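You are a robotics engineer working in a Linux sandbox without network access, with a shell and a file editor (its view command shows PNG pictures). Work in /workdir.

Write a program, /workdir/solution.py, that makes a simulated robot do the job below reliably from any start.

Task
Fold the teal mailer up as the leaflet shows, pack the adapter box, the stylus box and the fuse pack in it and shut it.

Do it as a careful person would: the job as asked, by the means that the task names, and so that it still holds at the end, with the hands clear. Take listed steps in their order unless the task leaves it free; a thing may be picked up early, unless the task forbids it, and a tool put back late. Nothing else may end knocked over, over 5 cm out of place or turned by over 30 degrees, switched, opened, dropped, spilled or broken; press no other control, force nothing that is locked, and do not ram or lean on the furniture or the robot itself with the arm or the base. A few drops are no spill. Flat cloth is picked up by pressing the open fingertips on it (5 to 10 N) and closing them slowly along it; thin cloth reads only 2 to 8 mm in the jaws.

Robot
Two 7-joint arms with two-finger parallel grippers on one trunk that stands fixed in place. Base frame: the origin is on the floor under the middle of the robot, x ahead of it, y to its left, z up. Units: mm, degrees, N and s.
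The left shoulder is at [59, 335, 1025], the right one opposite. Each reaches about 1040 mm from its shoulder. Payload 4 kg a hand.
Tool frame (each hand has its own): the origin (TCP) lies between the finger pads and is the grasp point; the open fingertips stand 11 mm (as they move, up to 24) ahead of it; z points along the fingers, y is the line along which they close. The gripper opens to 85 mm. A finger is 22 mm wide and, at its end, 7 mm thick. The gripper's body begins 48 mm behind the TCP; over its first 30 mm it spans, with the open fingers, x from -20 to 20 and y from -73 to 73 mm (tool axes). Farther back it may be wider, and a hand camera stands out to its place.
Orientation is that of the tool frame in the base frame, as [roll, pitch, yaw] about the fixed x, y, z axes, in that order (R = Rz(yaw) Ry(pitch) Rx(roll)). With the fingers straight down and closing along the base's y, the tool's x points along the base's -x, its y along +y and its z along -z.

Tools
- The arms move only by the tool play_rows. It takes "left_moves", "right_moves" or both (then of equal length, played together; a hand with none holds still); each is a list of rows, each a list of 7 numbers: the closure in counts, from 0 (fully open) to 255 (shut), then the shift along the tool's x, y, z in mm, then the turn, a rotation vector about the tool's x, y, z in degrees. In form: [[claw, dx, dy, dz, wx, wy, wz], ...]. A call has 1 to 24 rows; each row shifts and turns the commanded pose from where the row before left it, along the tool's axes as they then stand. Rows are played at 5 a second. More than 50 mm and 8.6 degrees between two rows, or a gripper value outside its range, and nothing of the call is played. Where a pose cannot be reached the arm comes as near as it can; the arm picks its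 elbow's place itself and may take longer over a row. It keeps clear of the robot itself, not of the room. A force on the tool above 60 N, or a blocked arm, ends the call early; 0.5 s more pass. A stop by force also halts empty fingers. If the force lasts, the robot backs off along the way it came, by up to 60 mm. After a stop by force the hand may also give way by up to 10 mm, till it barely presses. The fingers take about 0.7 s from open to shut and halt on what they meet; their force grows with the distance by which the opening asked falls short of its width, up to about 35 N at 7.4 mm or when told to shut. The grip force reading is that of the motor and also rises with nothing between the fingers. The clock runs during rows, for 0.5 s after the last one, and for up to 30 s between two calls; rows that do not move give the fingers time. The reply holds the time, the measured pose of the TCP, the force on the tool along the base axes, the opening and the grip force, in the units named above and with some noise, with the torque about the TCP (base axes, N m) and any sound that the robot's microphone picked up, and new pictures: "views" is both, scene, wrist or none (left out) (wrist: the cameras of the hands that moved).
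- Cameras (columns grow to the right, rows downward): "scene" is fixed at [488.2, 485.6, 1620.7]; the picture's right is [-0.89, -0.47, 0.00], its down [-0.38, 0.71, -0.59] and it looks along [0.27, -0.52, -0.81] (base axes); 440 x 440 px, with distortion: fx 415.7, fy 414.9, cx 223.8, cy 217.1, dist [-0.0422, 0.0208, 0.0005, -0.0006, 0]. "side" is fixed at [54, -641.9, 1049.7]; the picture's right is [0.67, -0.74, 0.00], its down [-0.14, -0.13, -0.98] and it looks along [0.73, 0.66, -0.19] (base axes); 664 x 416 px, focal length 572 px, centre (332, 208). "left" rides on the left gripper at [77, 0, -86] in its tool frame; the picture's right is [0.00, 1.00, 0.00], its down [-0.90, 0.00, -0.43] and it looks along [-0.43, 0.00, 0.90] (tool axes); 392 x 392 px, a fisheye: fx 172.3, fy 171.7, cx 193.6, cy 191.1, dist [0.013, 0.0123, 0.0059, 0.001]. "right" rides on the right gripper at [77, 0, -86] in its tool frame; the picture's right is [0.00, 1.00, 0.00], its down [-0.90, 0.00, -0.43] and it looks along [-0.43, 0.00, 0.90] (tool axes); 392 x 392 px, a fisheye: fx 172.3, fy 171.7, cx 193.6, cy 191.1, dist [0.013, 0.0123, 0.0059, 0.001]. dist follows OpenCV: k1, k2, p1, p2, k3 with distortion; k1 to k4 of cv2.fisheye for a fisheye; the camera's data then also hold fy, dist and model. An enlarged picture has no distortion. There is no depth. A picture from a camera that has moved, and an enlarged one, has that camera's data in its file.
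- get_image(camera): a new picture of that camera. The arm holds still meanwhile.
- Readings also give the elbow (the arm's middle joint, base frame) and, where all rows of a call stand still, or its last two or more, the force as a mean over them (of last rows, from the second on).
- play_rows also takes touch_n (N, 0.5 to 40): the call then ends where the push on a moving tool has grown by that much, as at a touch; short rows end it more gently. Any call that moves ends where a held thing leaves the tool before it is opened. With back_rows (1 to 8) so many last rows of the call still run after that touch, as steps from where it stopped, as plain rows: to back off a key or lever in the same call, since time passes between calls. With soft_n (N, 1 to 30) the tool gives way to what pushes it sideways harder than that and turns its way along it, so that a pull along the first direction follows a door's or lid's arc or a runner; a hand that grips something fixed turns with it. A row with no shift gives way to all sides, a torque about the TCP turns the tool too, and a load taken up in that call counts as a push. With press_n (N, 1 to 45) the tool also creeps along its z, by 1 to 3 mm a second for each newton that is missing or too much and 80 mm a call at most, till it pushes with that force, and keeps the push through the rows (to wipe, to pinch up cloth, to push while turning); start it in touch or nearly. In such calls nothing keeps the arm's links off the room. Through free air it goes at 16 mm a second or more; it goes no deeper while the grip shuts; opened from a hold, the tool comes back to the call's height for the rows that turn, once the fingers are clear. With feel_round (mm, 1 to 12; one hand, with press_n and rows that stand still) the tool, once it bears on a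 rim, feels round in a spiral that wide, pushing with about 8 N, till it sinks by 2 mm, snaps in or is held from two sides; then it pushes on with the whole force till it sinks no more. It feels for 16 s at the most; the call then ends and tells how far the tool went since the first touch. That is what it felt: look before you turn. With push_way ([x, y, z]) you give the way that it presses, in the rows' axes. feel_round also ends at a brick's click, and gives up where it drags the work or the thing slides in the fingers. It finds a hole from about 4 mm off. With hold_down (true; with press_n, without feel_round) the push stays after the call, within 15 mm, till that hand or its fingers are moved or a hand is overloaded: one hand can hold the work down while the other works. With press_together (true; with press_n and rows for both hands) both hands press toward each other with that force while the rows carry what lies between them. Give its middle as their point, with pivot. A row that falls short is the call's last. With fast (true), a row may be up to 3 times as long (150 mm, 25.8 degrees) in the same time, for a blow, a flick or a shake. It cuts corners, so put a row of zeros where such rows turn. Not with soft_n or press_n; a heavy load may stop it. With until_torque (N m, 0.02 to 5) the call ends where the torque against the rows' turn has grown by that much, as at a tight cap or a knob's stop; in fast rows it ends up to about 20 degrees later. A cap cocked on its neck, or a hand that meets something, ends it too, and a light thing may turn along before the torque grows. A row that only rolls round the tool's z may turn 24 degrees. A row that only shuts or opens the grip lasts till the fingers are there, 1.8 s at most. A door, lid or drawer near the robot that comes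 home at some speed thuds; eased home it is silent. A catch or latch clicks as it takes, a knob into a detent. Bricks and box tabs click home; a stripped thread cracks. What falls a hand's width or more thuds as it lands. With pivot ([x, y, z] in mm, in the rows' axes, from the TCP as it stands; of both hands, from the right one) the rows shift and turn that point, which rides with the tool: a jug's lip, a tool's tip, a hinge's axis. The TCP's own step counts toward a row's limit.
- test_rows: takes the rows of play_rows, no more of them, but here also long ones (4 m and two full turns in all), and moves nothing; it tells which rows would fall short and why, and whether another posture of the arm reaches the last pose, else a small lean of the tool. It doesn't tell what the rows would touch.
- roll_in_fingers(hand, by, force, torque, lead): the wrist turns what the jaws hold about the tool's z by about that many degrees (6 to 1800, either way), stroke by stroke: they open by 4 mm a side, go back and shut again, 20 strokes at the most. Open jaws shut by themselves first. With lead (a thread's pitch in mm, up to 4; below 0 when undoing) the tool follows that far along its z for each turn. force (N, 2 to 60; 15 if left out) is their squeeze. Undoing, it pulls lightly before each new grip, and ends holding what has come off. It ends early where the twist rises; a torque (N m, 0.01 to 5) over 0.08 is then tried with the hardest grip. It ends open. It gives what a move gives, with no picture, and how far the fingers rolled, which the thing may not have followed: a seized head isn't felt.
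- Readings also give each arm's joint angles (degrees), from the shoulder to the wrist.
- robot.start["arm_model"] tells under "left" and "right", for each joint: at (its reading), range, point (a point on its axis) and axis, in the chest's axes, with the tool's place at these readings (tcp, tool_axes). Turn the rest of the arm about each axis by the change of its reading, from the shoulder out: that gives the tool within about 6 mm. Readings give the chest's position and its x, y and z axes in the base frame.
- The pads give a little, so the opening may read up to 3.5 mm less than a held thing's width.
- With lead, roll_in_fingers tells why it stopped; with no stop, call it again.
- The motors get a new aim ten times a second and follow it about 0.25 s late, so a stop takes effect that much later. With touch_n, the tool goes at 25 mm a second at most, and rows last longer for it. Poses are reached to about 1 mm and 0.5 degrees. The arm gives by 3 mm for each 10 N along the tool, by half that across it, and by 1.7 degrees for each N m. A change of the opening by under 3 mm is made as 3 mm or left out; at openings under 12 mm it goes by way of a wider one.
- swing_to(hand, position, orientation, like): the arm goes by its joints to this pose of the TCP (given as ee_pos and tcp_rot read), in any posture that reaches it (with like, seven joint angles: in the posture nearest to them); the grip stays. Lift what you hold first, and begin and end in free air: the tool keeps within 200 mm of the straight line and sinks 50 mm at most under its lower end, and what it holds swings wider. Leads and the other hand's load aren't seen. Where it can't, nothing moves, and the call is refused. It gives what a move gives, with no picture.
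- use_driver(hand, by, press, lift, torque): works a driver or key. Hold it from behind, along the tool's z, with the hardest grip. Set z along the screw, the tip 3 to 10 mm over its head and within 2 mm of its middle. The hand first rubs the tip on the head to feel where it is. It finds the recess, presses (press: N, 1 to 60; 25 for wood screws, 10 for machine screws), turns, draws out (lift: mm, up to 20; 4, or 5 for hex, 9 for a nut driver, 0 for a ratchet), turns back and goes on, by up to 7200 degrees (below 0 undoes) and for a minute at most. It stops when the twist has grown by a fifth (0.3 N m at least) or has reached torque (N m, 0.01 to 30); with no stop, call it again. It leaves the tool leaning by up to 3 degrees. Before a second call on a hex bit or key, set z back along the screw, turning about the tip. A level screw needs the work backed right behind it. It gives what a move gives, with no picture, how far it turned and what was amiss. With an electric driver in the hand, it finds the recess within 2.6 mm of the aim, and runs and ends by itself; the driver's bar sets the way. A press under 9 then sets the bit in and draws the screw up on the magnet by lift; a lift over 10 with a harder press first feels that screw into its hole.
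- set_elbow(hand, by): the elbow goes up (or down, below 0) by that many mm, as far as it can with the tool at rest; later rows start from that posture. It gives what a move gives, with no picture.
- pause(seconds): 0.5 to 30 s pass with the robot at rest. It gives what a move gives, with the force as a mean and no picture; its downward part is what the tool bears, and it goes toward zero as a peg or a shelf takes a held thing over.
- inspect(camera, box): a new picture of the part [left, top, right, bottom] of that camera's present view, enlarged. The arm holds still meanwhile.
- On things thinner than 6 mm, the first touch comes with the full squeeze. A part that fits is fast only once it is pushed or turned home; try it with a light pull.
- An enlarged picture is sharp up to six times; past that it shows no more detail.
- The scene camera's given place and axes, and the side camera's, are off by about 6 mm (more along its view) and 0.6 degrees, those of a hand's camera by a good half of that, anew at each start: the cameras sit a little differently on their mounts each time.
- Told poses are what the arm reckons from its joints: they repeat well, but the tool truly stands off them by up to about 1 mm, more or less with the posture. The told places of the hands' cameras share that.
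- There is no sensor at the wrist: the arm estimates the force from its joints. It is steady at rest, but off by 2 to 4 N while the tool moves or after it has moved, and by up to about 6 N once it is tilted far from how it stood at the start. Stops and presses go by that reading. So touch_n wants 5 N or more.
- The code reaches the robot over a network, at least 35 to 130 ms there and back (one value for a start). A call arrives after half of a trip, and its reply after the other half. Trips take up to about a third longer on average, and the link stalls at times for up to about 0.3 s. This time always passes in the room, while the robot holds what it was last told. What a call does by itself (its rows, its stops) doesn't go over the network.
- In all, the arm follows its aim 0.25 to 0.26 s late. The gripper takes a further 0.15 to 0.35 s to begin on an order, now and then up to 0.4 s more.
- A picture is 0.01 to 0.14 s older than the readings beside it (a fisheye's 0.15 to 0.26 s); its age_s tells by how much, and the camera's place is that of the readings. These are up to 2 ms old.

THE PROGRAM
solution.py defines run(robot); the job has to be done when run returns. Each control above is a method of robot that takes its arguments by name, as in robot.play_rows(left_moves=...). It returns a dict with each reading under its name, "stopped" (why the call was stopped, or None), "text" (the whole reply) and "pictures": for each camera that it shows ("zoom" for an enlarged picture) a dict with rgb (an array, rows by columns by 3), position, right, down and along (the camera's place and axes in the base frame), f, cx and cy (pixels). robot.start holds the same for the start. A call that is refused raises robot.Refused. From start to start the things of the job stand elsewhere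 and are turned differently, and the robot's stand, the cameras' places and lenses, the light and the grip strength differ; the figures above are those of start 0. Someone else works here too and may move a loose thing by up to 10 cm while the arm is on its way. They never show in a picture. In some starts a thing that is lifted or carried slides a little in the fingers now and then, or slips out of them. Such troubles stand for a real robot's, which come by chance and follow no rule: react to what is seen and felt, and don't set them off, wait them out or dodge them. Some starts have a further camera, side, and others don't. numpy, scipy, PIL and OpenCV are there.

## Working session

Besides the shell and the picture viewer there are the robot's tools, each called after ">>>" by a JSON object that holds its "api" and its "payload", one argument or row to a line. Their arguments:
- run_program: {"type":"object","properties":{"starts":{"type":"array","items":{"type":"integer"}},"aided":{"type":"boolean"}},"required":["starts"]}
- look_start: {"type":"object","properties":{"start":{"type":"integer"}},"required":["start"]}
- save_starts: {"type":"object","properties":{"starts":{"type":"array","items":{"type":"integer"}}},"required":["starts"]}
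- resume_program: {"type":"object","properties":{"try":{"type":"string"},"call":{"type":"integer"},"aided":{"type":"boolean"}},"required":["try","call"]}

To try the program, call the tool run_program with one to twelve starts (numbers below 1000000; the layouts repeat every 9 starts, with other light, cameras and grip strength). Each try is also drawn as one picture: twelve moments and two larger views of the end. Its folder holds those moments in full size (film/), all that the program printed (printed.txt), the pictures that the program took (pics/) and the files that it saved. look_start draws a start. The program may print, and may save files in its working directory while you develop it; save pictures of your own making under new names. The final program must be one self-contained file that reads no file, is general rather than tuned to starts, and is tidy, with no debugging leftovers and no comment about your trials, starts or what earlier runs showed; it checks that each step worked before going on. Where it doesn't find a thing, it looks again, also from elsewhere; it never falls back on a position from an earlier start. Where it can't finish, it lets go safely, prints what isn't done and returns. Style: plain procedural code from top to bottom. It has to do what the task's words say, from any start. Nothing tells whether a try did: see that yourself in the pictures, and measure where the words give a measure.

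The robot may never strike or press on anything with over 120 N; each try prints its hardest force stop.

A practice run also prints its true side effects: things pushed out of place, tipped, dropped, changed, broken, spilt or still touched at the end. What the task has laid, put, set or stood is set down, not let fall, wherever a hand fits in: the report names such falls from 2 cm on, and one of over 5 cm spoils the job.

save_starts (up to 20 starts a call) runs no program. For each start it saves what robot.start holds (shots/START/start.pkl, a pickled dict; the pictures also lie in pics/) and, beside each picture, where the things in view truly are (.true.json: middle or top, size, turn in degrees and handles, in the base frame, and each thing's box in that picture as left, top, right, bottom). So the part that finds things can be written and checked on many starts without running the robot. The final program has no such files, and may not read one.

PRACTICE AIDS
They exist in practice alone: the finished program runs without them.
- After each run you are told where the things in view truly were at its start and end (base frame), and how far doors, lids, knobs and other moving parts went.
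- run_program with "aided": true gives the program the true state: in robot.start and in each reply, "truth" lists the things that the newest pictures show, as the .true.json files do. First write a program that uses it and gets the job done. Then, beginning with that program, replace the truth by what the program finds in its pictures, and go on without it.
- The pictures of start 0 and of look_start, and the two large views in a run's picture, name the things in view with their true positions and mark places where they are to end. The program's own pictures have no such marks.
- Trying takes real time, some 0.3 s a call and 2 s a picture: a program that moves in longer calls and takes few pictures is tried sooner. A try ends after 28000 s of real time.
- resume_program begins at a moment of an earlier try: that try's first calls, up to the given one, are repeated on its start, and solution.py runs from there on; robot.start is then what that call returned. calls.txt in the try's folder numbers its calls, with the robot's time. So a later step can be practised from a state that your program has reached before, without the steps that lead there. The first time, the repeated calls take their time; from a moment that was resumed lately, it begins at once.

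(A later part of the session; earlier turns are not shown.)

```bash
cd /workdir; ls; cat mk.py; cat lib.py
```

```text
e1.py
e10.py
e11.py
e12.py
e13.py
e2.py
e3.py
e4.py
e5.py
e6.py
e7.py
e8.py
e9.py
ears.py
geo.py
grid.py
lib.py
mk.py
mont.py
pics
poses.py
rect.py
runs
shots
solution.py
st1.py
st2.py
st3.py
start0
t1.py
t2.py
t3.py
t4.py
tools_sheet.py
v
#!/usr/bin/env python3
import sys,pickle,base64,glob,zlib
src=open('/workdir/lib.py').read()
for a in sys.argv[1:]:
    if a.endswith('.py'): src+=open('/workdir/'+a).read()
    else:
        t,c=a.split(':'); d=glob.glob(f'/workdir/runs/{int(t):03d}_*')[0]
        st,log=pickle.loads(zlib.decompress(open(d+'/states.pkl','rb').read()))
        src=src.replace('RESUME=None','RESUME='+repr(base64.b64encode(zlib.compress(pickle.dumps((st,log[:int(c)]))))))
        print(d,c,len(src))
open('/workdir/solution.py','w').write(src)
import numpy as np, cv2, pickle
from PIL import Image
from scipy.spatial.transform import Rotation as Rot, Slerp
np.set_printoptions(precision=1,suppress=True,linewidth=200)
S={}
HANDS=('left','right')
def init(robot):
    S['robot']=robot; S['last']=robot.start; S['truth']={}
    S['cmd']={h:meas(h) for h in HANDS}
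    S['claw']={h:float(np.clip(round((85.2-robot.start[h+'_grip_width'])*3),0,255)) for h in HANDS}
    note(robot.start)
def note(r):
    for t in r.get('truth') or []:
        S['truth'][t['name'].replace('teal mailer ','')]=t
    if 'left_ee_pos' in r or 'right_ee_pos' in r:
        S['last']={**S['last'],**r}
    return r
def meas(h):
    r=S['last']
    return np.array(r[h+'_ee_pos'],float),Rot.from_euler('xyz',r[h+'_tcp_rot'],degrees=True).as_matrix()
def force(h): return np.array(S['last'][h+'_ft_force'],float)
def unit(v):
    v=np.array(v,float); return v/np.linalg.norm(v)
def rot(axis,deg): return Rot.from_rotvec(unit(axis)*np.radians(deg)).as_matrix()
def frame(z,y):
    z=unit(z); y=unit(np.array(y,float)-z*np.dot(y,z)); return np.column_stack([np.cross(y,z),y,z])
def steps(a,b,mm=45,deg=8):
    d=np.linalg.norm(b[0]-a[0]); w=Rot.from_matrix(a[1].T@b[1]).as_rotvec()
    return max(1,int(np.ceil(max(d/mm,np.degrees(np.linalg.norm(w))/deg)-1e-6)))
def between(a,b,t):
    w=Rot.from_matrix(a[1].T@b[1]).as_rotvec()
    return a[0]+(b[0]-a[0])*t,a[1]@Rot.from_rotvec(w*t).as_matrix()
def row(a,b,claw):
    return [float(claw)]+[float(x) for x in a[1].T@(b[0]-a[0])]+[float(x) for x in np.degrees(Rot.from_matrix(a[1].T@b[1]).as_rotvec())]
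def go(left=None,right=None,mm=45,deg=8,tag=None,**opt):
    """each hand: list of (p,R) or (p,R,claw) in the base frame; equal lengths"""
    way={h:(w if isinstance(w,list) else [w]) for h,w in (('left',left),('right',right)) if w is not None}
    n=max(len(w) for w in way.values())
    rows={h:[] for h in way}; poses={h:[] for h in way}
    at={h:S['cmd'][h] for h in way}
    for i in range(n):
        to={h:way[h][min(i,len(way[h])-1)] for h in way}
        to={h:(np.array(t[0],float),t[1])+tuple(t[2:]) for h,t in to.items()}
        k=max(steps(at[h],to[h],mm,deg) for h in way)
        for h in way:
            if len(to[h])>2: S['claw'][h]=to[h][2]
            a=at[h]
            for j in range(1,k+1):
                b=between(at[h],to[h],j/k); rows[h].append(row(a,b,S['claw'][h])); poses[h].append(b); a=b
            at[h]=a
    N=len(next(iter(rows.values())))
    for i in range(0,N,24):
        r=note(S['robot'].play_rows(**{h+'_moves':rows[h][i:i+24] for h in way},**opt))
        for h in way: S['cmd'][h]=poses[h][min(i+24,N)-1]
        short=[k+str(r[k]) for k in r if 'out of reach' in k]
        for h in way:
            q=np.abs(r[h+'_joint angles'])
            if (q>[170,120,170,140,170,112,170]).any(): print('LIMIT',h,r[h+'_joint angles'])
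        if short: print('SHORT',short,[r[h+'_joint angles'] for h in way])
        if r['stopped'] or short:
            for h in way: S['cmd'][h]=meas(h)
            break
    if tag is not None or r['stopped']: show(tag,way,r)
    return r
def show(tag,hands=HANDS,r=None):
    s=f"#{S["robot"].n} [{tag}] {S['last']['clock']:.0f}s"
    for h in hands:
        p,R=meas(h); c=S['cmd'][h]
        q=loc(p) if 'O' in S else p
        f=S['M'].T@force(h) if 'O' in S else force(h)
        I=lambda x:','.join(str(int(round(k))) for k in x)
        s+=f" {h[0]} {I(q)} e {I(S['M'].T@(p-c[0]) if 'O' in S else p-c[0])} F {I(f)} w{S['last'][h+'_grip_width']:.0f}"
    if r is not None:
        if r['stopped']: s+=' STOP '+str(r['stopped'])
        for k in r:
            if not (k.startswith(('left_','right_','chest','left joints','right joints')) or k in ('stopped','text','clock','truth','pictures')): s+=f' <{k}={r[k]}>'
    if 'watch' in S and 'O' in S: s+=' | '+' '.join(f'{ang(n)}' for n in S['watch'])+' | '+base()
    print(s)
def true_frame():
    T=S['truth']; m=T['teal mailer']
    a=np.array(T['left inner wall']['centre'])-T['right inner wall']['centre'] if 'left inner wall' in T and 'right inner wall' in T and abs(T['left outer wall']['now'])<1 and abs(T['right outer wall']['now'])<1 and abs(T['left inner wall']['now'])<1 and abs(T['right inner wall']['now'])<1 else None
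    yaw=np.degrees(np.arctan2(a[1],a[0]))-90 if a is not None else (m['yaw']+180)%180-90
    S['O']=np.array([m['centre'][0],m['centre'][1],740.]); S['M']=rot([0,0,1],yaw)
    print('frame',S['O'],round(yaw,2))
def W(p): return S['O']+S['M']@np.array(p,float)
def loc(p): return S['M'].T@(np.array(p,float)-S['O'])
TIP=24.
def P(tip,z,y,claw=None,ahead=TIP):
    """pose from the fingertips' middle, all in the mailer's frame"""
    R=S['M']@frame(z,y); p=W(tip)-R[:,2]*ahead
    return (p,R) if claw is None else (p,R,claw)
def angles(tag=''):
    T=S['truth']
    print('  angles',tag,{n:round(t['now']) for n,t in sorted(T.items()) if 'now' in t and abs(t['now'])>0.5},'base',loc(T['teal mailer']['centre']),T['teal mailer']['yaw'],T['teal mailer'].get('tilt'))
def project(c,X):
    X=np.atleast_2d(np.array(X,float))-np.array(c['position'])
    x,y,z=X@np.array(c['right']),X@np.array(c['down']),X@np.array(c['along'])
    m=c.get('model'); d=c.get('dist')
    if m=='fisheye':
        r=np.hypot(x,y)+1e-9; t=np.arctan2(r,z); t2=t*t
        k=t*(1+t2*(d[0]+t2*(d[1]+t2*(d[2]+t2*d[3]))))/r; a,b=x*k,y*k
    else:
        z=np.maximum(z,1e-3); a,b=x/z,y/z
        if d is not None:
            r2=np.minimum(a*a+b*b,4); k=1+r2*(d[0]+r2*(d[1]+r2*d[4]))
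            a,b=a*k+2*d[2]*a*b+d[3]*(r2+2*a*a),b*k+d[2]*(r2+2*b*b)+2*d[3]*a*b
    return np.column_stack([c['cx']+c['f']*a,c['cy']+c.get('fy',c['f'])*b])
def snap(name,cam='side',at=(0,0,40),rad=130):
    c=S.setdefault('cams',{}).get(cam) or S['robot'].start['pictures'].get(cam)
    if c is None or cam in HANDS:
        c=note(S['robot'].get_image(camera=cam))['pictures'][cam]
    if cam not in HANDS: S['cams'][cam]=c
    X=W(at); u,v=project(c,X)[0]; k=c['f']*rad/np.linalg.norm(X-c['position'])
    H,Wd=c['rgb'].shape[:2]; kx=k*Wd/H
    box=[int(max(0,u-kx)),int(max(0,v-k)),int(min(Wd,u+kx)),int(min(H,v+k))]
    r=note(S['robot'].inspect(camera=cam,box=box)); p=r['pictures']['zoom']
    S['n']=S.get('n',0)+1
    if p['rgb'].any(): Image.fromarray(p['rgb']).save(f"s{S['n']:02d}_{name}.png")
    if r.get('truth'): angles(name)
    return p
def axrot(a,t):
    K=np.array([[0,-a[2],a[1]],[a[2],0,-a[0]],[-a[1],a[0],0]]); return np.eye(3)+np.sin(t)*K+(1-np.cos(t))*K@K
def fk(h,q,st=None):
    st=st or S['robot'].start
    m=st['arm_model'][h]; R=np.eye(3); t=np.array(st['chest position'],float); pts=[]; axs=[]
    for i in range(7):
        a=unit(m['axis'][i]); c=np.array(m['point'][i])
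        pts.append(R@c+t); axs.append(R@a)
        Q=axrot(a,np.radians(q[i]-m['at'][i])); t=t+R@(c-Q@c); R=R@Q
    return R@np.array(m['tcp'])+t,R@np.array(m['tool_axes']).T,np.array(pts),np.array(axs)
def ik(h,p,R,q0,st=None,pull=None,n=60):
    q=np.array(q0,float)
    for i in range(n):
        x,Q,pts,axs=fk(h,q,st)
        e=np.r_[(p-x)/300,Rot.from_matrix(R@Q.T).as_rotvec()]
        J=np.vstack([np.cross(axs,x-pts).T/300,axs.T])
        Ji=J.T@np.linalg.inv(J@J.T+1e-4*np.eye(6))
        d=Ji@e
        if pull is not None and i<n-6: d+=(np.eye(7)-Ji@J)@pull(q,pts,axs)
        d*=min(1,0.3/(np.abs(d).max()+1e-9)); q+=np.degrees(d)
        if np.abs(d).max()<1e-4 and (pull is None): break
    return (q+180)%360-180,np.linalg.norm(e)
def posture(h,p,R,q3=-25,st=None):
    best=None
    sg=1 if h=='left' else -1
    az=-sg*np.degrees(np.arctan2(p[1]-R[1,2]*300-sg*335,p[0]-R[0,2]*300-60))
    def pull(q,pts,axs):
        g=np.zeros(7); g[2]=np.radians(q3-q[2])*0.7; return g
    for q5,q6 in ((0,50),(70,60),(-70,60),(0,-40),(140,40),(-140,40)):
        q=np.array([az-15,45,q3,85,q5,q6,0.])
        Q=fk(h,q,st)[1]
        x=Q.T@R[:,0]; q[6]=sg*np.degrees(np.arctan2(x[1],x[0]))
        q,e=ik(h,p,R,q,st,pull,30)
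        lim=np.array([175,126,175,145,175,117,175.])
        c=e*1e4+np.sum(np.maximum(0,np.abs(q)-lim+25)**2)*0.05+(100 if q[3]<2 else 0)+abs(q[4])*0.05+(5 if q[5]<0 else 0)
        if best is None or c<best[0]: best=(c,q,e)
    return best[1]
def swing(h,pose,q3=-25,tag=None):
    q=posture(h,pose[0],pose[1],q3)
    r=note(S['robot'].swing_to(hand=h,position=[float(x) for x in pose[0]],orientation=[float(x) for x in Rot.from_matrix(pose[1]).as_euler('xyz',degrees=True)],like=[float(x) for x in q]))
    S['cmd'][h]=(np.array(pose[0],float),pose[1])
    if np.abs(q-r[h+'_joint angles']).max()>25 or S.get('verbose'): print('swing',h,np.round(r[h+'_joint angles']).astype(int),'' if np.abs(q-r[h+'_joint angles']).max()<25 else f'WANTED {q}')
    return r
import time, copy, base64, os, builtins, zlib
RESUME=None
QUIET=[False]
def print(*a,**k):
    if not QUIET[0]: builtins.print(*a,**k)
class Proxy:
    def __init__(s,r):
        s.r=r; s.Refused=r.Refused; s.start=r.start; s.n=0; s.log=[]; s.old=[]
        if RESUME:
            s.start,s.old=pickle.loads(zlib.decompress(base64.b64decode(RESUME))); QUIET[0]=True
    def __getattr__(s,k):
        f=getattr(s.r,k)
        def g(**a):
            if s.n<len(s.old):
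                k0,a0,r=s.old[s.n]
                if k0!=k or repr(a0)!=repr(a): builtins.print('REPLAY DIFFERS at',s.n+1,k0,k)
                if s.n==len(s.old)-1: QUIET[0]=False
            else: r=f(**a)
            s.n+=1; s.log.append((k,a,r)); return r
        return g
def slim(r,keep):
    r=dict(r)
    if not keep and r.get('pictures'): r['pictures']={n:{**p,'rgb':np.zeros_like(p['rgb'])} for n,p in r['pictures'].items()}
    return r
def run(robot):
    t0=time.time()
    px=Proxy(robot); init(px)
    try: main(px)
    finally:
        open('states.pkl','wb').write(zlib.compress(pickle.dumps((px.start,[(k,a,slim(r,k!='inspect')) for k,a,r in px.log]))))
        builtins.print('calls',px.n,'real',round(time.time()-t0))
def ang(n): return S['truth'][n]['now'] if n in S['truth'] else None

def AH(w): return 11+(np.sqrt(57.15**2-(w/2-4.9)**2)-43.0)*13.3/13.9
def PF(pt,z,y,claw,width,side):
    """pose with the tip of the pad face of finger `side` (+1/-1 along tool y) at pt"""
    R=S['M']@frame(z,y); ahead=AH(width); p=W(pt)-R[:,2]*ahead-R[:,1]*side*width/2
    return (p,R,claw)
def base(): 
    m=S['truth']['teal mailer']; return ','.join(str(int(round(k))) for k in loc(m['centre']))+f" y{m['yaw']+90:.0f} t{m.get('tilt')}"
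DN=np.array([0,0,-1.])
def hold(h,n=25,tag='hold',rows=5):
    return go(**{h:[S['cmd'][h]]*rows},press_n=n,push_way=list(map(float,S['cmd'][h][1].T@DN)),hold_down=True,tag=tag)

U=np.array([1.,0,0]); V=np.array([0,1.,0]); UP=np.array([0,0,1.])
def HAND(s): return 'left' if s>0 else 'right'
def claw_for(w): return float(np.clip(255-3*w,0,255))
def aim(az,lean):
    """tool z and x: z leans from straight down toward azimuth az; x is on the upper side"""
    a,l=np.radians(az),np.radians(lean); h=np.array([np.cos(a),np.sin(a),0])
    return h*np.sin(l)+DN*np.cos(l),h*np.cos(l)+UP*np.sin(l)
def Q(pt,z,x,w,finger=None,edge=None,claw=None):
    """pose in the mailer frame; pt = middle of the fingertips, or of the pad on the side `finger`, or its corner toward `edge`"""
    z=unit(z); x=unit(np.array(x,float)-z*np.dot(x,z)); y=np.cross(z,x)
    p=np.array(pt,float)-z*AH(w)
    if finger is not None: p=p-y*np.sign(y@finger)*w/2
    if edge is not None: p=p-x*np.sign(x@edge)*11
    return W(p),S['M']@np.column_stack([x,y,z]),claw_for(w) if claw is None else claw
def do(h,way,**k): return go(**{h:way},**k)
def holdpose(u,v,az,lean,zz,w=85):
    z,x=aim(az,lean); return Q([u,v,zz],z,x,w,edge=DN if lean>0.5 else None)
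def press(h,u,v,az,lean,w=85,n=25):
    do(h,[holdpose(u,v,az,lean,25,w),holdpose(u,v,az,lean,8,w)])
    do(h,[holdpose(u,v,az,lean,2,w)],mm=3)
    return hold(h,n)
def lift_off(h,dz=25):
    p,R=meas(h); S['cmd'][h]=(p,R); return do(h,[(p+[0,0,dz],R)])
def arc(deg): return np.cos(np.radians(deg)),np.sin(np.radians(deg))
def lag(h,way):
    return float((S['cmd'][h][0]-meas(h)[0])@(S['M']@way))
def edge_lift(h,mk,way,L,top=55,z0=-0.3):
    """mk(d,z): pose with the pad d mm past the edge (along way) at height z"""
    do(h,[mk(-9,20),mk(-7,6)])
    do(h,[mk(-5,z0)]*2,mm=3)
    d=8
    for i in range(4):
        do(h,[mk(d,z0)],mm=3,tag='in')
        c=lag(h,way)
        if c>4.3: break
        d+=max(2,2*(5-c))
    at=lambda t,k=1,up=0:mk(d-(1-k)*min(d,c+2)+L-L*arc(t)[0]-1.5*arc(t)[1],z0+L*arc(t)[1]+up)
    do(h,[at(t) for t in (3,6,10,14,19,25)]+[at(32,.9),at(40,.75),at(48,.6),at(top,.45)],tag='lift')
    do(h,[at(top,-0.6,8)])
```

```bash
cd /workdir; cat poses.py; cat st3.py; cat geo.py; cat e13.py
```

```text
def up(p,dz,back=0): return (p[0]+[0,0,dz]-p[1][:,2]*back,)+tuple(p[1:])
def wide(p,w): return p[0],p[1],claw_for(w)
def about(pose,point,axis,deg):
    Rr=rot(S['M']@axis,deg); c=W(point)
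    return (c+Rr@(pose[0]-c),Rr@pose[1])+tuple(pose[2:])
def wall_axes(f,th):
    c,sn=arc(th); return np.array([f*51.5,0,1.5]),np.array([f*c,0,sn]),np.array([-f*sn,0,c])
def fork(s,f,th,a,b,w):
    """tip of the inner pad at a outward of the ear's hinge and b inside the wall"""
    psi,el,e=(18,21,28) if f>0 else (0,58,22)
    o,E,N=wall_axes(f,th); c,sn=arc(psi); ce,se=arc(el)
    z=(-s*V*c-N*sn)*ce-E*se
    return Q(o+s*V*(90+a)+N*b+E*e,z,E if f>0 else s*V,w,finger=N)
def ear_way(s,f,th):
    if f>0: P=[(70,-30,32),(32,-30,32),(32,-5,32),(27,12,32),(14,25,32),(0,28,32),(-14,24,32),(-23,21,32),(-24,12,22)]
    else: P=[(70,-26,34),(38,-26,34),(38,-5,34),(33,10,34),(22,23,34),(8,29,34),(-4,29,34),(-14,25,30),(-18,15,19),(-19,8,10)]
    return [fork(s,f,th,*p) for p in P]
def basehold(u,v,h,w,lean=0):
    z,x=aim(0,lean); return Q([u,v,h],z,x,w,edge=DN if lean else None)
def stick(s,u,v,h,lean=45):
    z,x=aim(-15*s,lean); return Q([u,v,h],z,s*V,0)
def front_on(s,t,v,r=47):
    c,sn=arc(t); return stick(s,-51.5-r*c-7.5*sn,v,1.5+r*sn-7.5*c,45-12*np.clip((t-90)/40,0,1))
def side(s,psi,e):
    c,sn=arc(psi); ce,se=arc(e)
    return np.array([sn*ce,-s*c*ce,-se]),np.array([c,s*sn,0])
def back_at(s,u,v,h,psi,e): return Q([u,s*v,h],*side(s,psi,e),0,edge=-U)
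def back_on(s,t,r=47):
    c,sn=arc(t); return back_at(s,51.5+r*c+2.5*sn,55-35*np.clip((t-90)/30,0,1),1.5+r*sn-2.5*c+4*np.clip((t-90)/50,0,1),-10,28+22*np.clip((t-90)/30,0,1))
def wallpad(s,v,h,tilt,w,finger,u=4,claw=None,edge=None,lean=22):
    z,x=aim(0,lean); Rr=rot(U,-s*tilt); return Q([u,s*v,h],Rr@z,Rr@x,w,finger=finger*s*V,claw=claw,edge=edge)
ROLL=[(215,84,25,58),(186,80,25,58),(160,90,25,58),(135,99,25,58),(108,105,25,58),(88,106,25,58),(70,100,25,58),(56,86,25,58),(50,68,25,58),(49,54,20,56),(53,42,14,46),(60,34,8,37),(70,29,4,27),(78,28,0,18)]
def refit():
    m=S['truth']['teal mailer']
    S['O']=np.array([m['centre'][0],m['centre'][1],740.]); S['M']=rot([0,0,1],(m['yaw']+180)%180-90)
def travel(h,pose,z=110,**k):
    p,R=S['cmd'][h][:2]; z=740+z
    way=[(np.r_[p[:2],z],R)] if p[2]<z-5 else []
    return do(h,way+[(np.r_[pose[0][:2],max(z,pose[0][2])],)+tuple(pose[1:]),pose],**k)
def square(edge):
    S['watch']=[]
    yc=W([55,0,0])[1]; goal=edge+90.5+48.4+7; start={}
    def tip(s,x,h):
        z,xx=aim(-90*s,8); R=np.column_stack([xx,np.cross(z,xx),z]); return np.array([x,yc+s*start[s][1],740+h+1.5])-z*24.3,R,255
    for s in (1,-1):
        c=W([48.4,s*178,0]); start[s]=(max(c[0]+14+10*abs(S['M'][0,1]),goal+6),max(s*(c[1]-yc),176))
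        swing(HAND(s),tip(s,start[s][0],130))
    both=lambda f,**k:go(left=[f(1)],right=[f(-1)],**k)
    both(lambda s:tip(s,start[s][0],10),mm=25); both(lambda s:tip(s,start[s][0],0.3),mm=3,tag='down')
    far=max(start[s][0] for s in start)
    xs=np.linspace(far,goal,int((far-goal)/7)+2)[1:]
    go(left=[tip(1,min(x,start[1][0]),0.3) for x in xs],right=[tip(-1,min(x,start[-1][0]),0.3) for x in xs],tag='pushed')
    both(lambda s:tip(s,goal+4,5)); both(lambda s:tip(s,goal+4,110),tag='up'); refit()
def wingpad(s,v,h,tilt=3,w=85,claw=None):
    z,x=aim(0,15); Rr=rot(U,-tilt*s)
    return Q([173,s*v,h],Rr@z,Rr@x,w,finger=s*V,edge=DN,claw=claw)
def wing_lift(s):
    a,b=HAND(s),HAND(-s); S['watch']=[a+' lid wing','lid','back wall']
    travel(a,wingpad(s,165,110),130)
    travel(b,holdpose(165,-40*s,55*s,40,60),130)
    press(b,165,-40*s,55*s,40,n=35)
    refit()
    edge_lift(a,lambda d,h:wingpad(s,135-d,h),-s*V,53.5,top=54)
    def on(t,r,off=0,**k):
        c,sn=arc(t); return wingpad(s,81.5+r*c+(1.5+off)*sn,1.5+r*sn-(1.5+off)*c,**k)
    do(a,[wingpad(s,146,40,35,50),wingpad(s,144,7,35,50),wingpad(s,132,7,35,50)],tag='under')
    do(a,[on(33,42,tilt=35,w=50),on(45,33,tilt=35,w=50),on(55,25,tilt=35,w=50)],mm=6,tag='55')
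    do(a,[on(55,25,tilt=35,w=30)]*2+[on(55,25,tilt=35,w=12)]*2+[on(55,25,tilt=35,w=3,claw=255)]*4,tag='pinch')
    lift_off(b,30); refit()
def lid_raise(s):
    a,b=HAND(s),HAND(-s)
    do(b,[holdpose(130,-170*s,70*s,42,90,74),holdpose(0,-170*s,90*s,45,90,74),holdpose(0,-146*s,90*s,45,50,74)])
    press(b,0,-146*s,90*s,45,74,n=45)
    p0=S['cmd'][a]
    do(a,[about(p0,[51.5,0,1.5],-V,t) for t in np.arange(6,91,6)],tag='roll')
    do(a,[about(p0,[51.5,0,1.5],-V,t) for t in np.arange(82,43,-8)],tag='back')
    p,R=S['cmd'][a]
    do(a,[(p,R,150)]*3+[(p-R[:,2]*60,R,150)],tag='off')
def back_push(s):
    a=HAND(s); S['watch']=['back wall','lid',a+' back ear',a+' lid wing']; refit()
    at=lambda *p:back_at(s,*p)
    do(a,[at(150,200,110,20,27),at(172,170,46,20,27),at(172,65,42,20,27)],tag='under')
    do(a,[at(115,62,42,8,26),at(80,55,43,-5,26),at(60,55,44,-10,28)],mm=10,tag='80')
    do(a,[back_on(s,t) for t in range(90,139,6)],tag='138')
    for t in (165,): do(a,[back_on(s,t-18),back_on(s,t-10),back_on(s,t-5),back_on(s,t)],tag=str(t))
    do(a,[back_on(s,t) for t in range(158,87,-10)]+[at(80,55,44,-10,28),at(95,170,70,-10,28),at(95,220,120,-10,28)],tag='rel')
def base_hold(h,u,v,w,lean=0,n=40,far=True):
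    if far: travel(h,basehold(u-12,v,100,w,lean),110)
    do(h,[basehold(u,v,30,w,lean),basehold(u,v,9,w,lean)])
    do(h,[basehold(u,v,2,w,lean)],mm=3); hold(h,n); refit()
def front_wall(s,v):
    a=HAND(s); S['watch']=['front wall',a+' front ear']
    travel(a,stick(s,-150,v,30),90)
    do(a,[stick(s,-145,v,-14),stick(s,-106,v,-26)],tag='under')
    do(a,[stick(s,-106,v,8)],mm=8,tag='up')
    do(a,[front_on(s,t,v) for t in range(26,91,8)],tag='90')
    do(a,[front_on(s,t,v) for t in range(98,139,8)],tag='138')
    do(a,[front_on(s,t,v) for t in (147,155,160,165)],tag='165')
    do(a,[front_on(s,t,v) for t in range(158,69,-11)]+[stick(s,-100,v+20*s,90),stick(s,-80,190*s,130)],tag='rel')
def ear(s,f):
    a=HAND(s); wall='back wall' if f>0 else 'front wall'; n=a+(' back ear' if f>0 else ' front ear'); S['watch']=[n,wall]
    way=ear_way(s,f,75)
    do(a,[up(way[0],60,40)]+way[:2],tag='at')
    do(a,way[2:5],mm=10,tag='75')
    do(a,way[5:8],mm=10,tag='135')
    do(a,way[8:]+way[-1:]*2,mm=8,tag='full')
    do(a,way[7:4:-1]+[up(way[5],10,60),(up(way[5],50,70)[0]+S['M']@V*s*50,way[5][1])],mm=20,tag='rest')
def side_wall(s):
    a=HAND(s); S['watch']=[a+' outer wall',a+' wall top',a+' inner wall','front wall','back wall',a+' front ear',a+' back ear']
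    mk=lambda d,h,w=85:wallpad(s,224-d,h,3,w,1,u=-27,lean=0)
    travel(a,mk(-10,60),110)
    do(a,[mk(-9,20),mk(-7,6)]); do(a,[mk(-5,-0.3)]*2,mm=3); d=6
    for i in range(4):
        do(a,[mk(d,-0.3)],mm=3,tag='in'); c=lag(a,-s*V)
        if c>3.3: break
        d+=max(2,2*(4-c))
    L=130.5
    at=lambda t,k=1:mk(d-(1-k)*c+L-L*arc(t)[0]-1.5*arc(t)[1],-0.3+L*arc(t)[1])
    do(a,[at(t) for t in (1.5,3,5,8,12,16,21,27)]+[at(34,.8),at(41,.6),at(48,.4),at(55,.2)],tag='lift')
    do(a,[mk(224-v,h,50) for v,h in ((160,104),(150,104),(130,104),(110,104))],tag='80')
    do(a,[mk(224-v,h,50) for v,h in ((130,104),(170,104),(205,115))]+[wallpad(s,220,125,25,58,-1)],tag='off')
    way=[wallpad(s,v,h,tilt,w,-1) for v,h,tilt,w in ROLL]
    do(a,way[:6],mm=20,tag='over')
    do(a,way[6:9],mm=10,tag='flat')
    snap('flat',cam='side',at=(0,s*70,50),rad=110)
    do(a,way[9:12],mm=8,tag='down')
    do(a,way[12:]+way[-1:],mm=6,tag='17')
    do(a,[wallpad(s,85,28,0,10,-1,claw=255)]*5,tag='shut')
    snap('shut',cam='side',at=(0,s*70,50),rad=110)
def leave(h,s):
    p,R=meas(h); S['cmd'][h]=(p,R); way=[(p+S['M']@[-20,0,110],R),(p+S['M']@[-30,190*s,130],R)]
    if do(h,way)['stopped']: do(h,way)
def stage1(s,edge=479):
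    a,b=HAND(s),HAND(-s)
    true_frame(); square(edge)
    base_hold(b,28,-20*s,80); front_wall(s,45*s); lift_off(b,60)
    wing_lift(s); lid_raise(s); back_push(s)
def main(robot):
    stage1(-1)
    lift_off('left',60); refit(); base_hold('left',8,20,75,23)
    ear(-1,1); ear(-1,-1)
    leave('left',1); base_hold('right',8,-15,65,23)
    ear(1,1); ear(1,-1)
    leave('right',-1); base_hold('left',8,42,0,23)
    side_wall(-1)
    do('right',[wallpad(-1,75,28,0,30,-1)]*3+[wallpad(-1,75,120,0,30,-1)],tag='open')
    snap('end',cam='side',at=(0,-40,50),rad=130)
# offline clearance checker, mailer frame
import numpy as np, cv2
exec(open('/workdir/lib.py').read().split('import time, copy')[0]); exec('def AH'+open('/workdir/lib.py').read().split('def AH')[1])
S['O']=np.zeros(3); S['M']=np.eye(3)
def rect(u0,u1,v0,v1): return [(u0,v0),(u1,v0),(u1,v1),(u0,v1)]
PAN={'base':(None,None,None,rect(-51.5,51.5,-93.5,93.5)),
 'front':('base',(-51.5,0),V,rect(-114.5,-51.5,-90,90)),'back':('base',(51.5,0),-V,rect(51.5,114.5,-90,90)),
 'lid':('back',(114.5,0),-V,rect(114.5,214,-81.5,81.5)),
 'tuck':('lid',(214,0),-V,[(214,-76),(249,-76),(264.5,-69.5),(271,-54),(271,54),(264.5,69.5),(249,76),(214,76)])}
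for s,n in ((1,'L'),(-1,'R')):
    m=lambda P:[(u,s*v) for u,v in P]
    ear=[(55,90),(55,132),(58,136),(93,136),(109,110),(110,90)]
    PAN['wing'+n]=('lid',(0,81.5*s),s*U,m([(116,81.5),(120,97),(135,116),(158,135),(188,135),(206,81.5)]))
    PAN['bear'+n]=('back',(0,90*s),s*U,m(ear)); PAN['fear'+n]=('front',(0,90*s),s*U,m([(-u,v) for u,v in ear]))
    PAN['outer'+n]=('base',(0,93.5*s),s*U,m(rect(-53,53,93.5,156.5)))
    PAN['top'+n]=('outer'+n,(0,156.5*s),s*U,m(rect(-49,49,156.5,163.5)))
    PAN['inner'+n]=('top'+n,(0,163.5*s),s*U,m([(-49,163.5),(49,163.5),(46,224),(-46,224)]))
def place(n,X,A):
    while PAN[n][0]:
        par,c,ax,_=PAN[n]; c=np.array([*c,1.5]); X=(X-c)@rot(ax,A.get(n,A.get(n[:-1],0))).T+c; n=par
    return X
def fill(P,st):
    P=np.array(P,float); lo,hi=P.min(0),P.max(0)
    G=np.stack(np.meshgrid(np.arange(lo[0],hi[0],st),np.arange(lo[1],hi[1],st)),-1).reshape(-1,2)
    G=G[d2(G,P)<0]
    E=[a+(b-a)*t for a,b in zip(P,np.roll(P,-1,0)) for t in np.arange(0,1,st/2/np.linalg.norm(b-a))]
    return np.vstack([G,E])
def d2(X,P):
    a=P; e=np.roll(P,-1,0)-P; r=X[:,None]-a
    t=np.clip((r*e).sum(-1)/(e*e).sum(-1),0,1); d=np.linalg.norm(r-t[...,None]*e,axis=-1).min(1)
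    c=e[:,0]*r[...,1]-e[:,1]*r[...,0]
    return np.where((c>=0).all(1)|(c<=0).all(1),-d,d)
PTS={n:np.c_[(g:=fill(p[3],3)),np.full(len(g),1.5)] for n,p in PAN.items()}
def parts(w):
    t=AH(w); k=np.interp(w,[0,49,85],[62,68,74]); kz=np.interp(w,[0,49,85],[-64,-78,-89]); out=[]
    for sg,n in ((1,'+'),(-1,'-')):
        f=lambda P:np.array([(sg*y,z) for y,z in P],float); h=w/2
        out+=[('pad'+n,-11,11,f([(h,t),(h+7,t),(h+7,t-37),(h,t-37)])),
          ('fing'+n,-11,11,f([(h+7,t-6),(h+13,t-7),(h+13,t-40),(h+7,t-40)])),
          ('joint'+n,-13.5,13.5,f([(h+1,t-38),(h+14,t-36),(h+29,t-44),(h+32,t-51),(h+1,t-52)])),
          ('olink'+n,-13.5,13.5,f([(h+32,t-50),(k,kz),(k-8,kz-8),(35,-82),(h+18,t-52)])),
          ('ilink'+n,-19,19,f([(h+1+(6-h)*.3,t-58),(h+14+(6-h)*.3,t-58),(19,-86),(6,-86)]))]
    B=lambda y,z0,z1:np.array([(-y,z0),(y,z0),(y,z1),(-y,z1)],float)
    out+=[('palm',-15,15,np.array([(-18,-49),(18,-49),(42,-80),(38,-101),(-38,-101),(-42,-80)],float)),
      ('body',-37.5,37.5,B(22,-101,-200)),('body2',-22,22,B(37.5,-101,-200)),('arm',-40,40,B(40,-200,-330)),
      ('block',-54,-32,B(15,-83,-123)),('cam0',37,68,B(8,-102,-126)),('cam1',66,76,B(15,-91,-116)),('cam2',76,93,B(15,-83,-114)),('cam3',93,100,B(15,-92,-106)),('module',35,78,B(45,-139,-166))]
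    return out
def width(pose): return (255-pose[2])/3
def dist(pose,X):
    L=(X-pose[0])@pose[1]; out={}
    for n,x0,x1,P in parts(width(pose)):
        dx=np.maximum(x0-L[:,0],L[:,0]-x1); dy=d2(L[:,1:],P)
        out[n]=np.where((dx<0)&(dy<0),np.maximum(dx,dy),np.hypot(np.maximum(dx,0),np.maximum(dy,0))).min()
    return out
def cloud(pose):
    C=[np.c_[np.full(len(g),x),g] for n,x0,x1,P in parts(width(pose)) for g in [fill(P,10)] for x in np.linspace(x0,x1,4)]
    return np.vstack(C)@pose[1].T+pose[0]
def chk(tag,pose,A,other=None,lim=6,skip=()):
    o=[]
    for n in PAN:
        if n in skip: continue
        d=dist(pose,place(n,PTS[n],A)); k=min(d,key=d.get)
        if d[k]-1.5<lim: o.append(f'{n}:{k} {d[k]-1.5:.0f}')
    low=min((((np.array([(x,y,z) for x in (x0,x1) for y,z in P])@pose[1].T+pose[0])[:,2].min(),n) for n,x0,x1,P in parts(width(pose)) if n[:3] not in('pad','fin')))
    if low[0]<22: o.append(f'low:{low[1]} {low[0]:.0f}')
    if other is not None:
        d=dist(pose,cloud(other)); k=min(d,key=d.get)
        if d[k]<40: o.append(f'HAND:{k} {d[k]:.0f}')
    print(tag,'; '.join(o))
def draw(A,poses=(),az=215,el=30,size=420,sc=1.1,at=(0,0,70)):
    a,e=np.radians(az),np.radians(el); c=np.array([np.cos(a)*np.cos(e),np.sin(a)*np.cos(e),np.sin(e)]); r=np.array([-np.sin(a),np.cos(a),0]); up=np.cross(c,r)
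    F=[(place(n,np.c_[np.array(p[3],float),np.full(len(p[3]),1.5)],A),(60,170,160)) for n,p in PAN.items()]
    for po,col in zip(poses,((200,120,60),(120,120,220),(200,200,80))):
        for n,x0,x1,P in parts(width(po)):
            a0,a1=[np.c_[np.full(len(P),x),P]@po[1].T+po[0] for x in (x0,x1)]
            F+=[(a0,col),(a1,col)]+[(np.array([a0[i-1],a0[i],a1[i],a1[i-1]]),col) for i in range(len(P))]
    img=np.full((size,size,3),235,np.uint8); Z=np.full((size,size),-1e9); yy,xx=np.mgrid[:size,:size]
    for X,col in F:
        X=X-at; q=np.c_[size/2+X@r*sc,size/2-X@up*sc,X@c*sc]; n=np.cross(q[1]-q[0],q[2]-q[1]); n/=np.linalg.norm(n)+1e-9
        if abs(n[2])<1e-3: continue
        m=np.zeros((size,size),np.uint8); pp=np.round(q[:,:2]).astype(np.int32); cv2.fillPoly(m,[pp],1); cv2.polylines(m,[pp],True,2)
        z=np.clip(q[0,2]-((xx-q[0,0])*n[0]+(yy-q[0,1])*n[1])/n[2],q[:,2].min(),q[:,2].max()); k=(m>0)&(z>Z-0.5); Z[k]=z[k]
        img[k]=np.array(col)*(0.6+0.4*abs(n[2])); img[k&(m==2)]=np.array(col)*.4
    return img
def sheet(ims,cols=3):
    while len(ims)%cols: ims.append(ims[0]*0)
    Image.fromarray(np.vstack([np.hstack(ims[i:i+cols]) for i in range(0,len(ims),cols)])).save('/workdir/v/g.png')
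def side_wall(s):
    a=HAND(s); S['watch']=[a+' outer wall',a+' wall top',a+' inner wall']
    S['fine']=1
    for z0,d,tilt,u,lean,step in ((-2,6,3,-27,0,3),(-0.3,6,3,-27,0,3),(-2,3,3,-27,0,3),(-2,6,6,-27,0,3),(-2,6,3,-27,15,3),(-2,9.5,3,0,0,3),(-2,6,3,-27,0,12),(-0.3,6,3,-27,0,1.5)):
        mk=lambda d,h,w=85:wallpad(s,224-d,h,tilt,w,1,u=u,lean=lean,edge=DN if lean else None)
        if S.pop('fine',0): travel(a,mk(-10,60),110)
        do(a,[mk(-9,15),mk(-8,6)]); do(a,[mk(-7,z0)]*2,mm=3)
        e0=meas(a)[0]-S['cmd'][a][0]; f0=force(a)
        do(a,[mk(d-(3.5 if u==0 else 0)*2,z0)],mm=3)
        e1=meas(a)[0]-S['cmd'][a][0]; f1=force(a)
        do(a,[mk(d+1-(3.5 if u==0 else 0)*2,12)],mm=step)
        print((z0,d,tilt,u,lean,step),e0,f0[2],e1,f1,'->',meas(a)[0]-S['cmd'][a][0],[ang(n) for n in S['watch']],base())
        do(a,[mk(-9,15)])
    raise SystemExit
```

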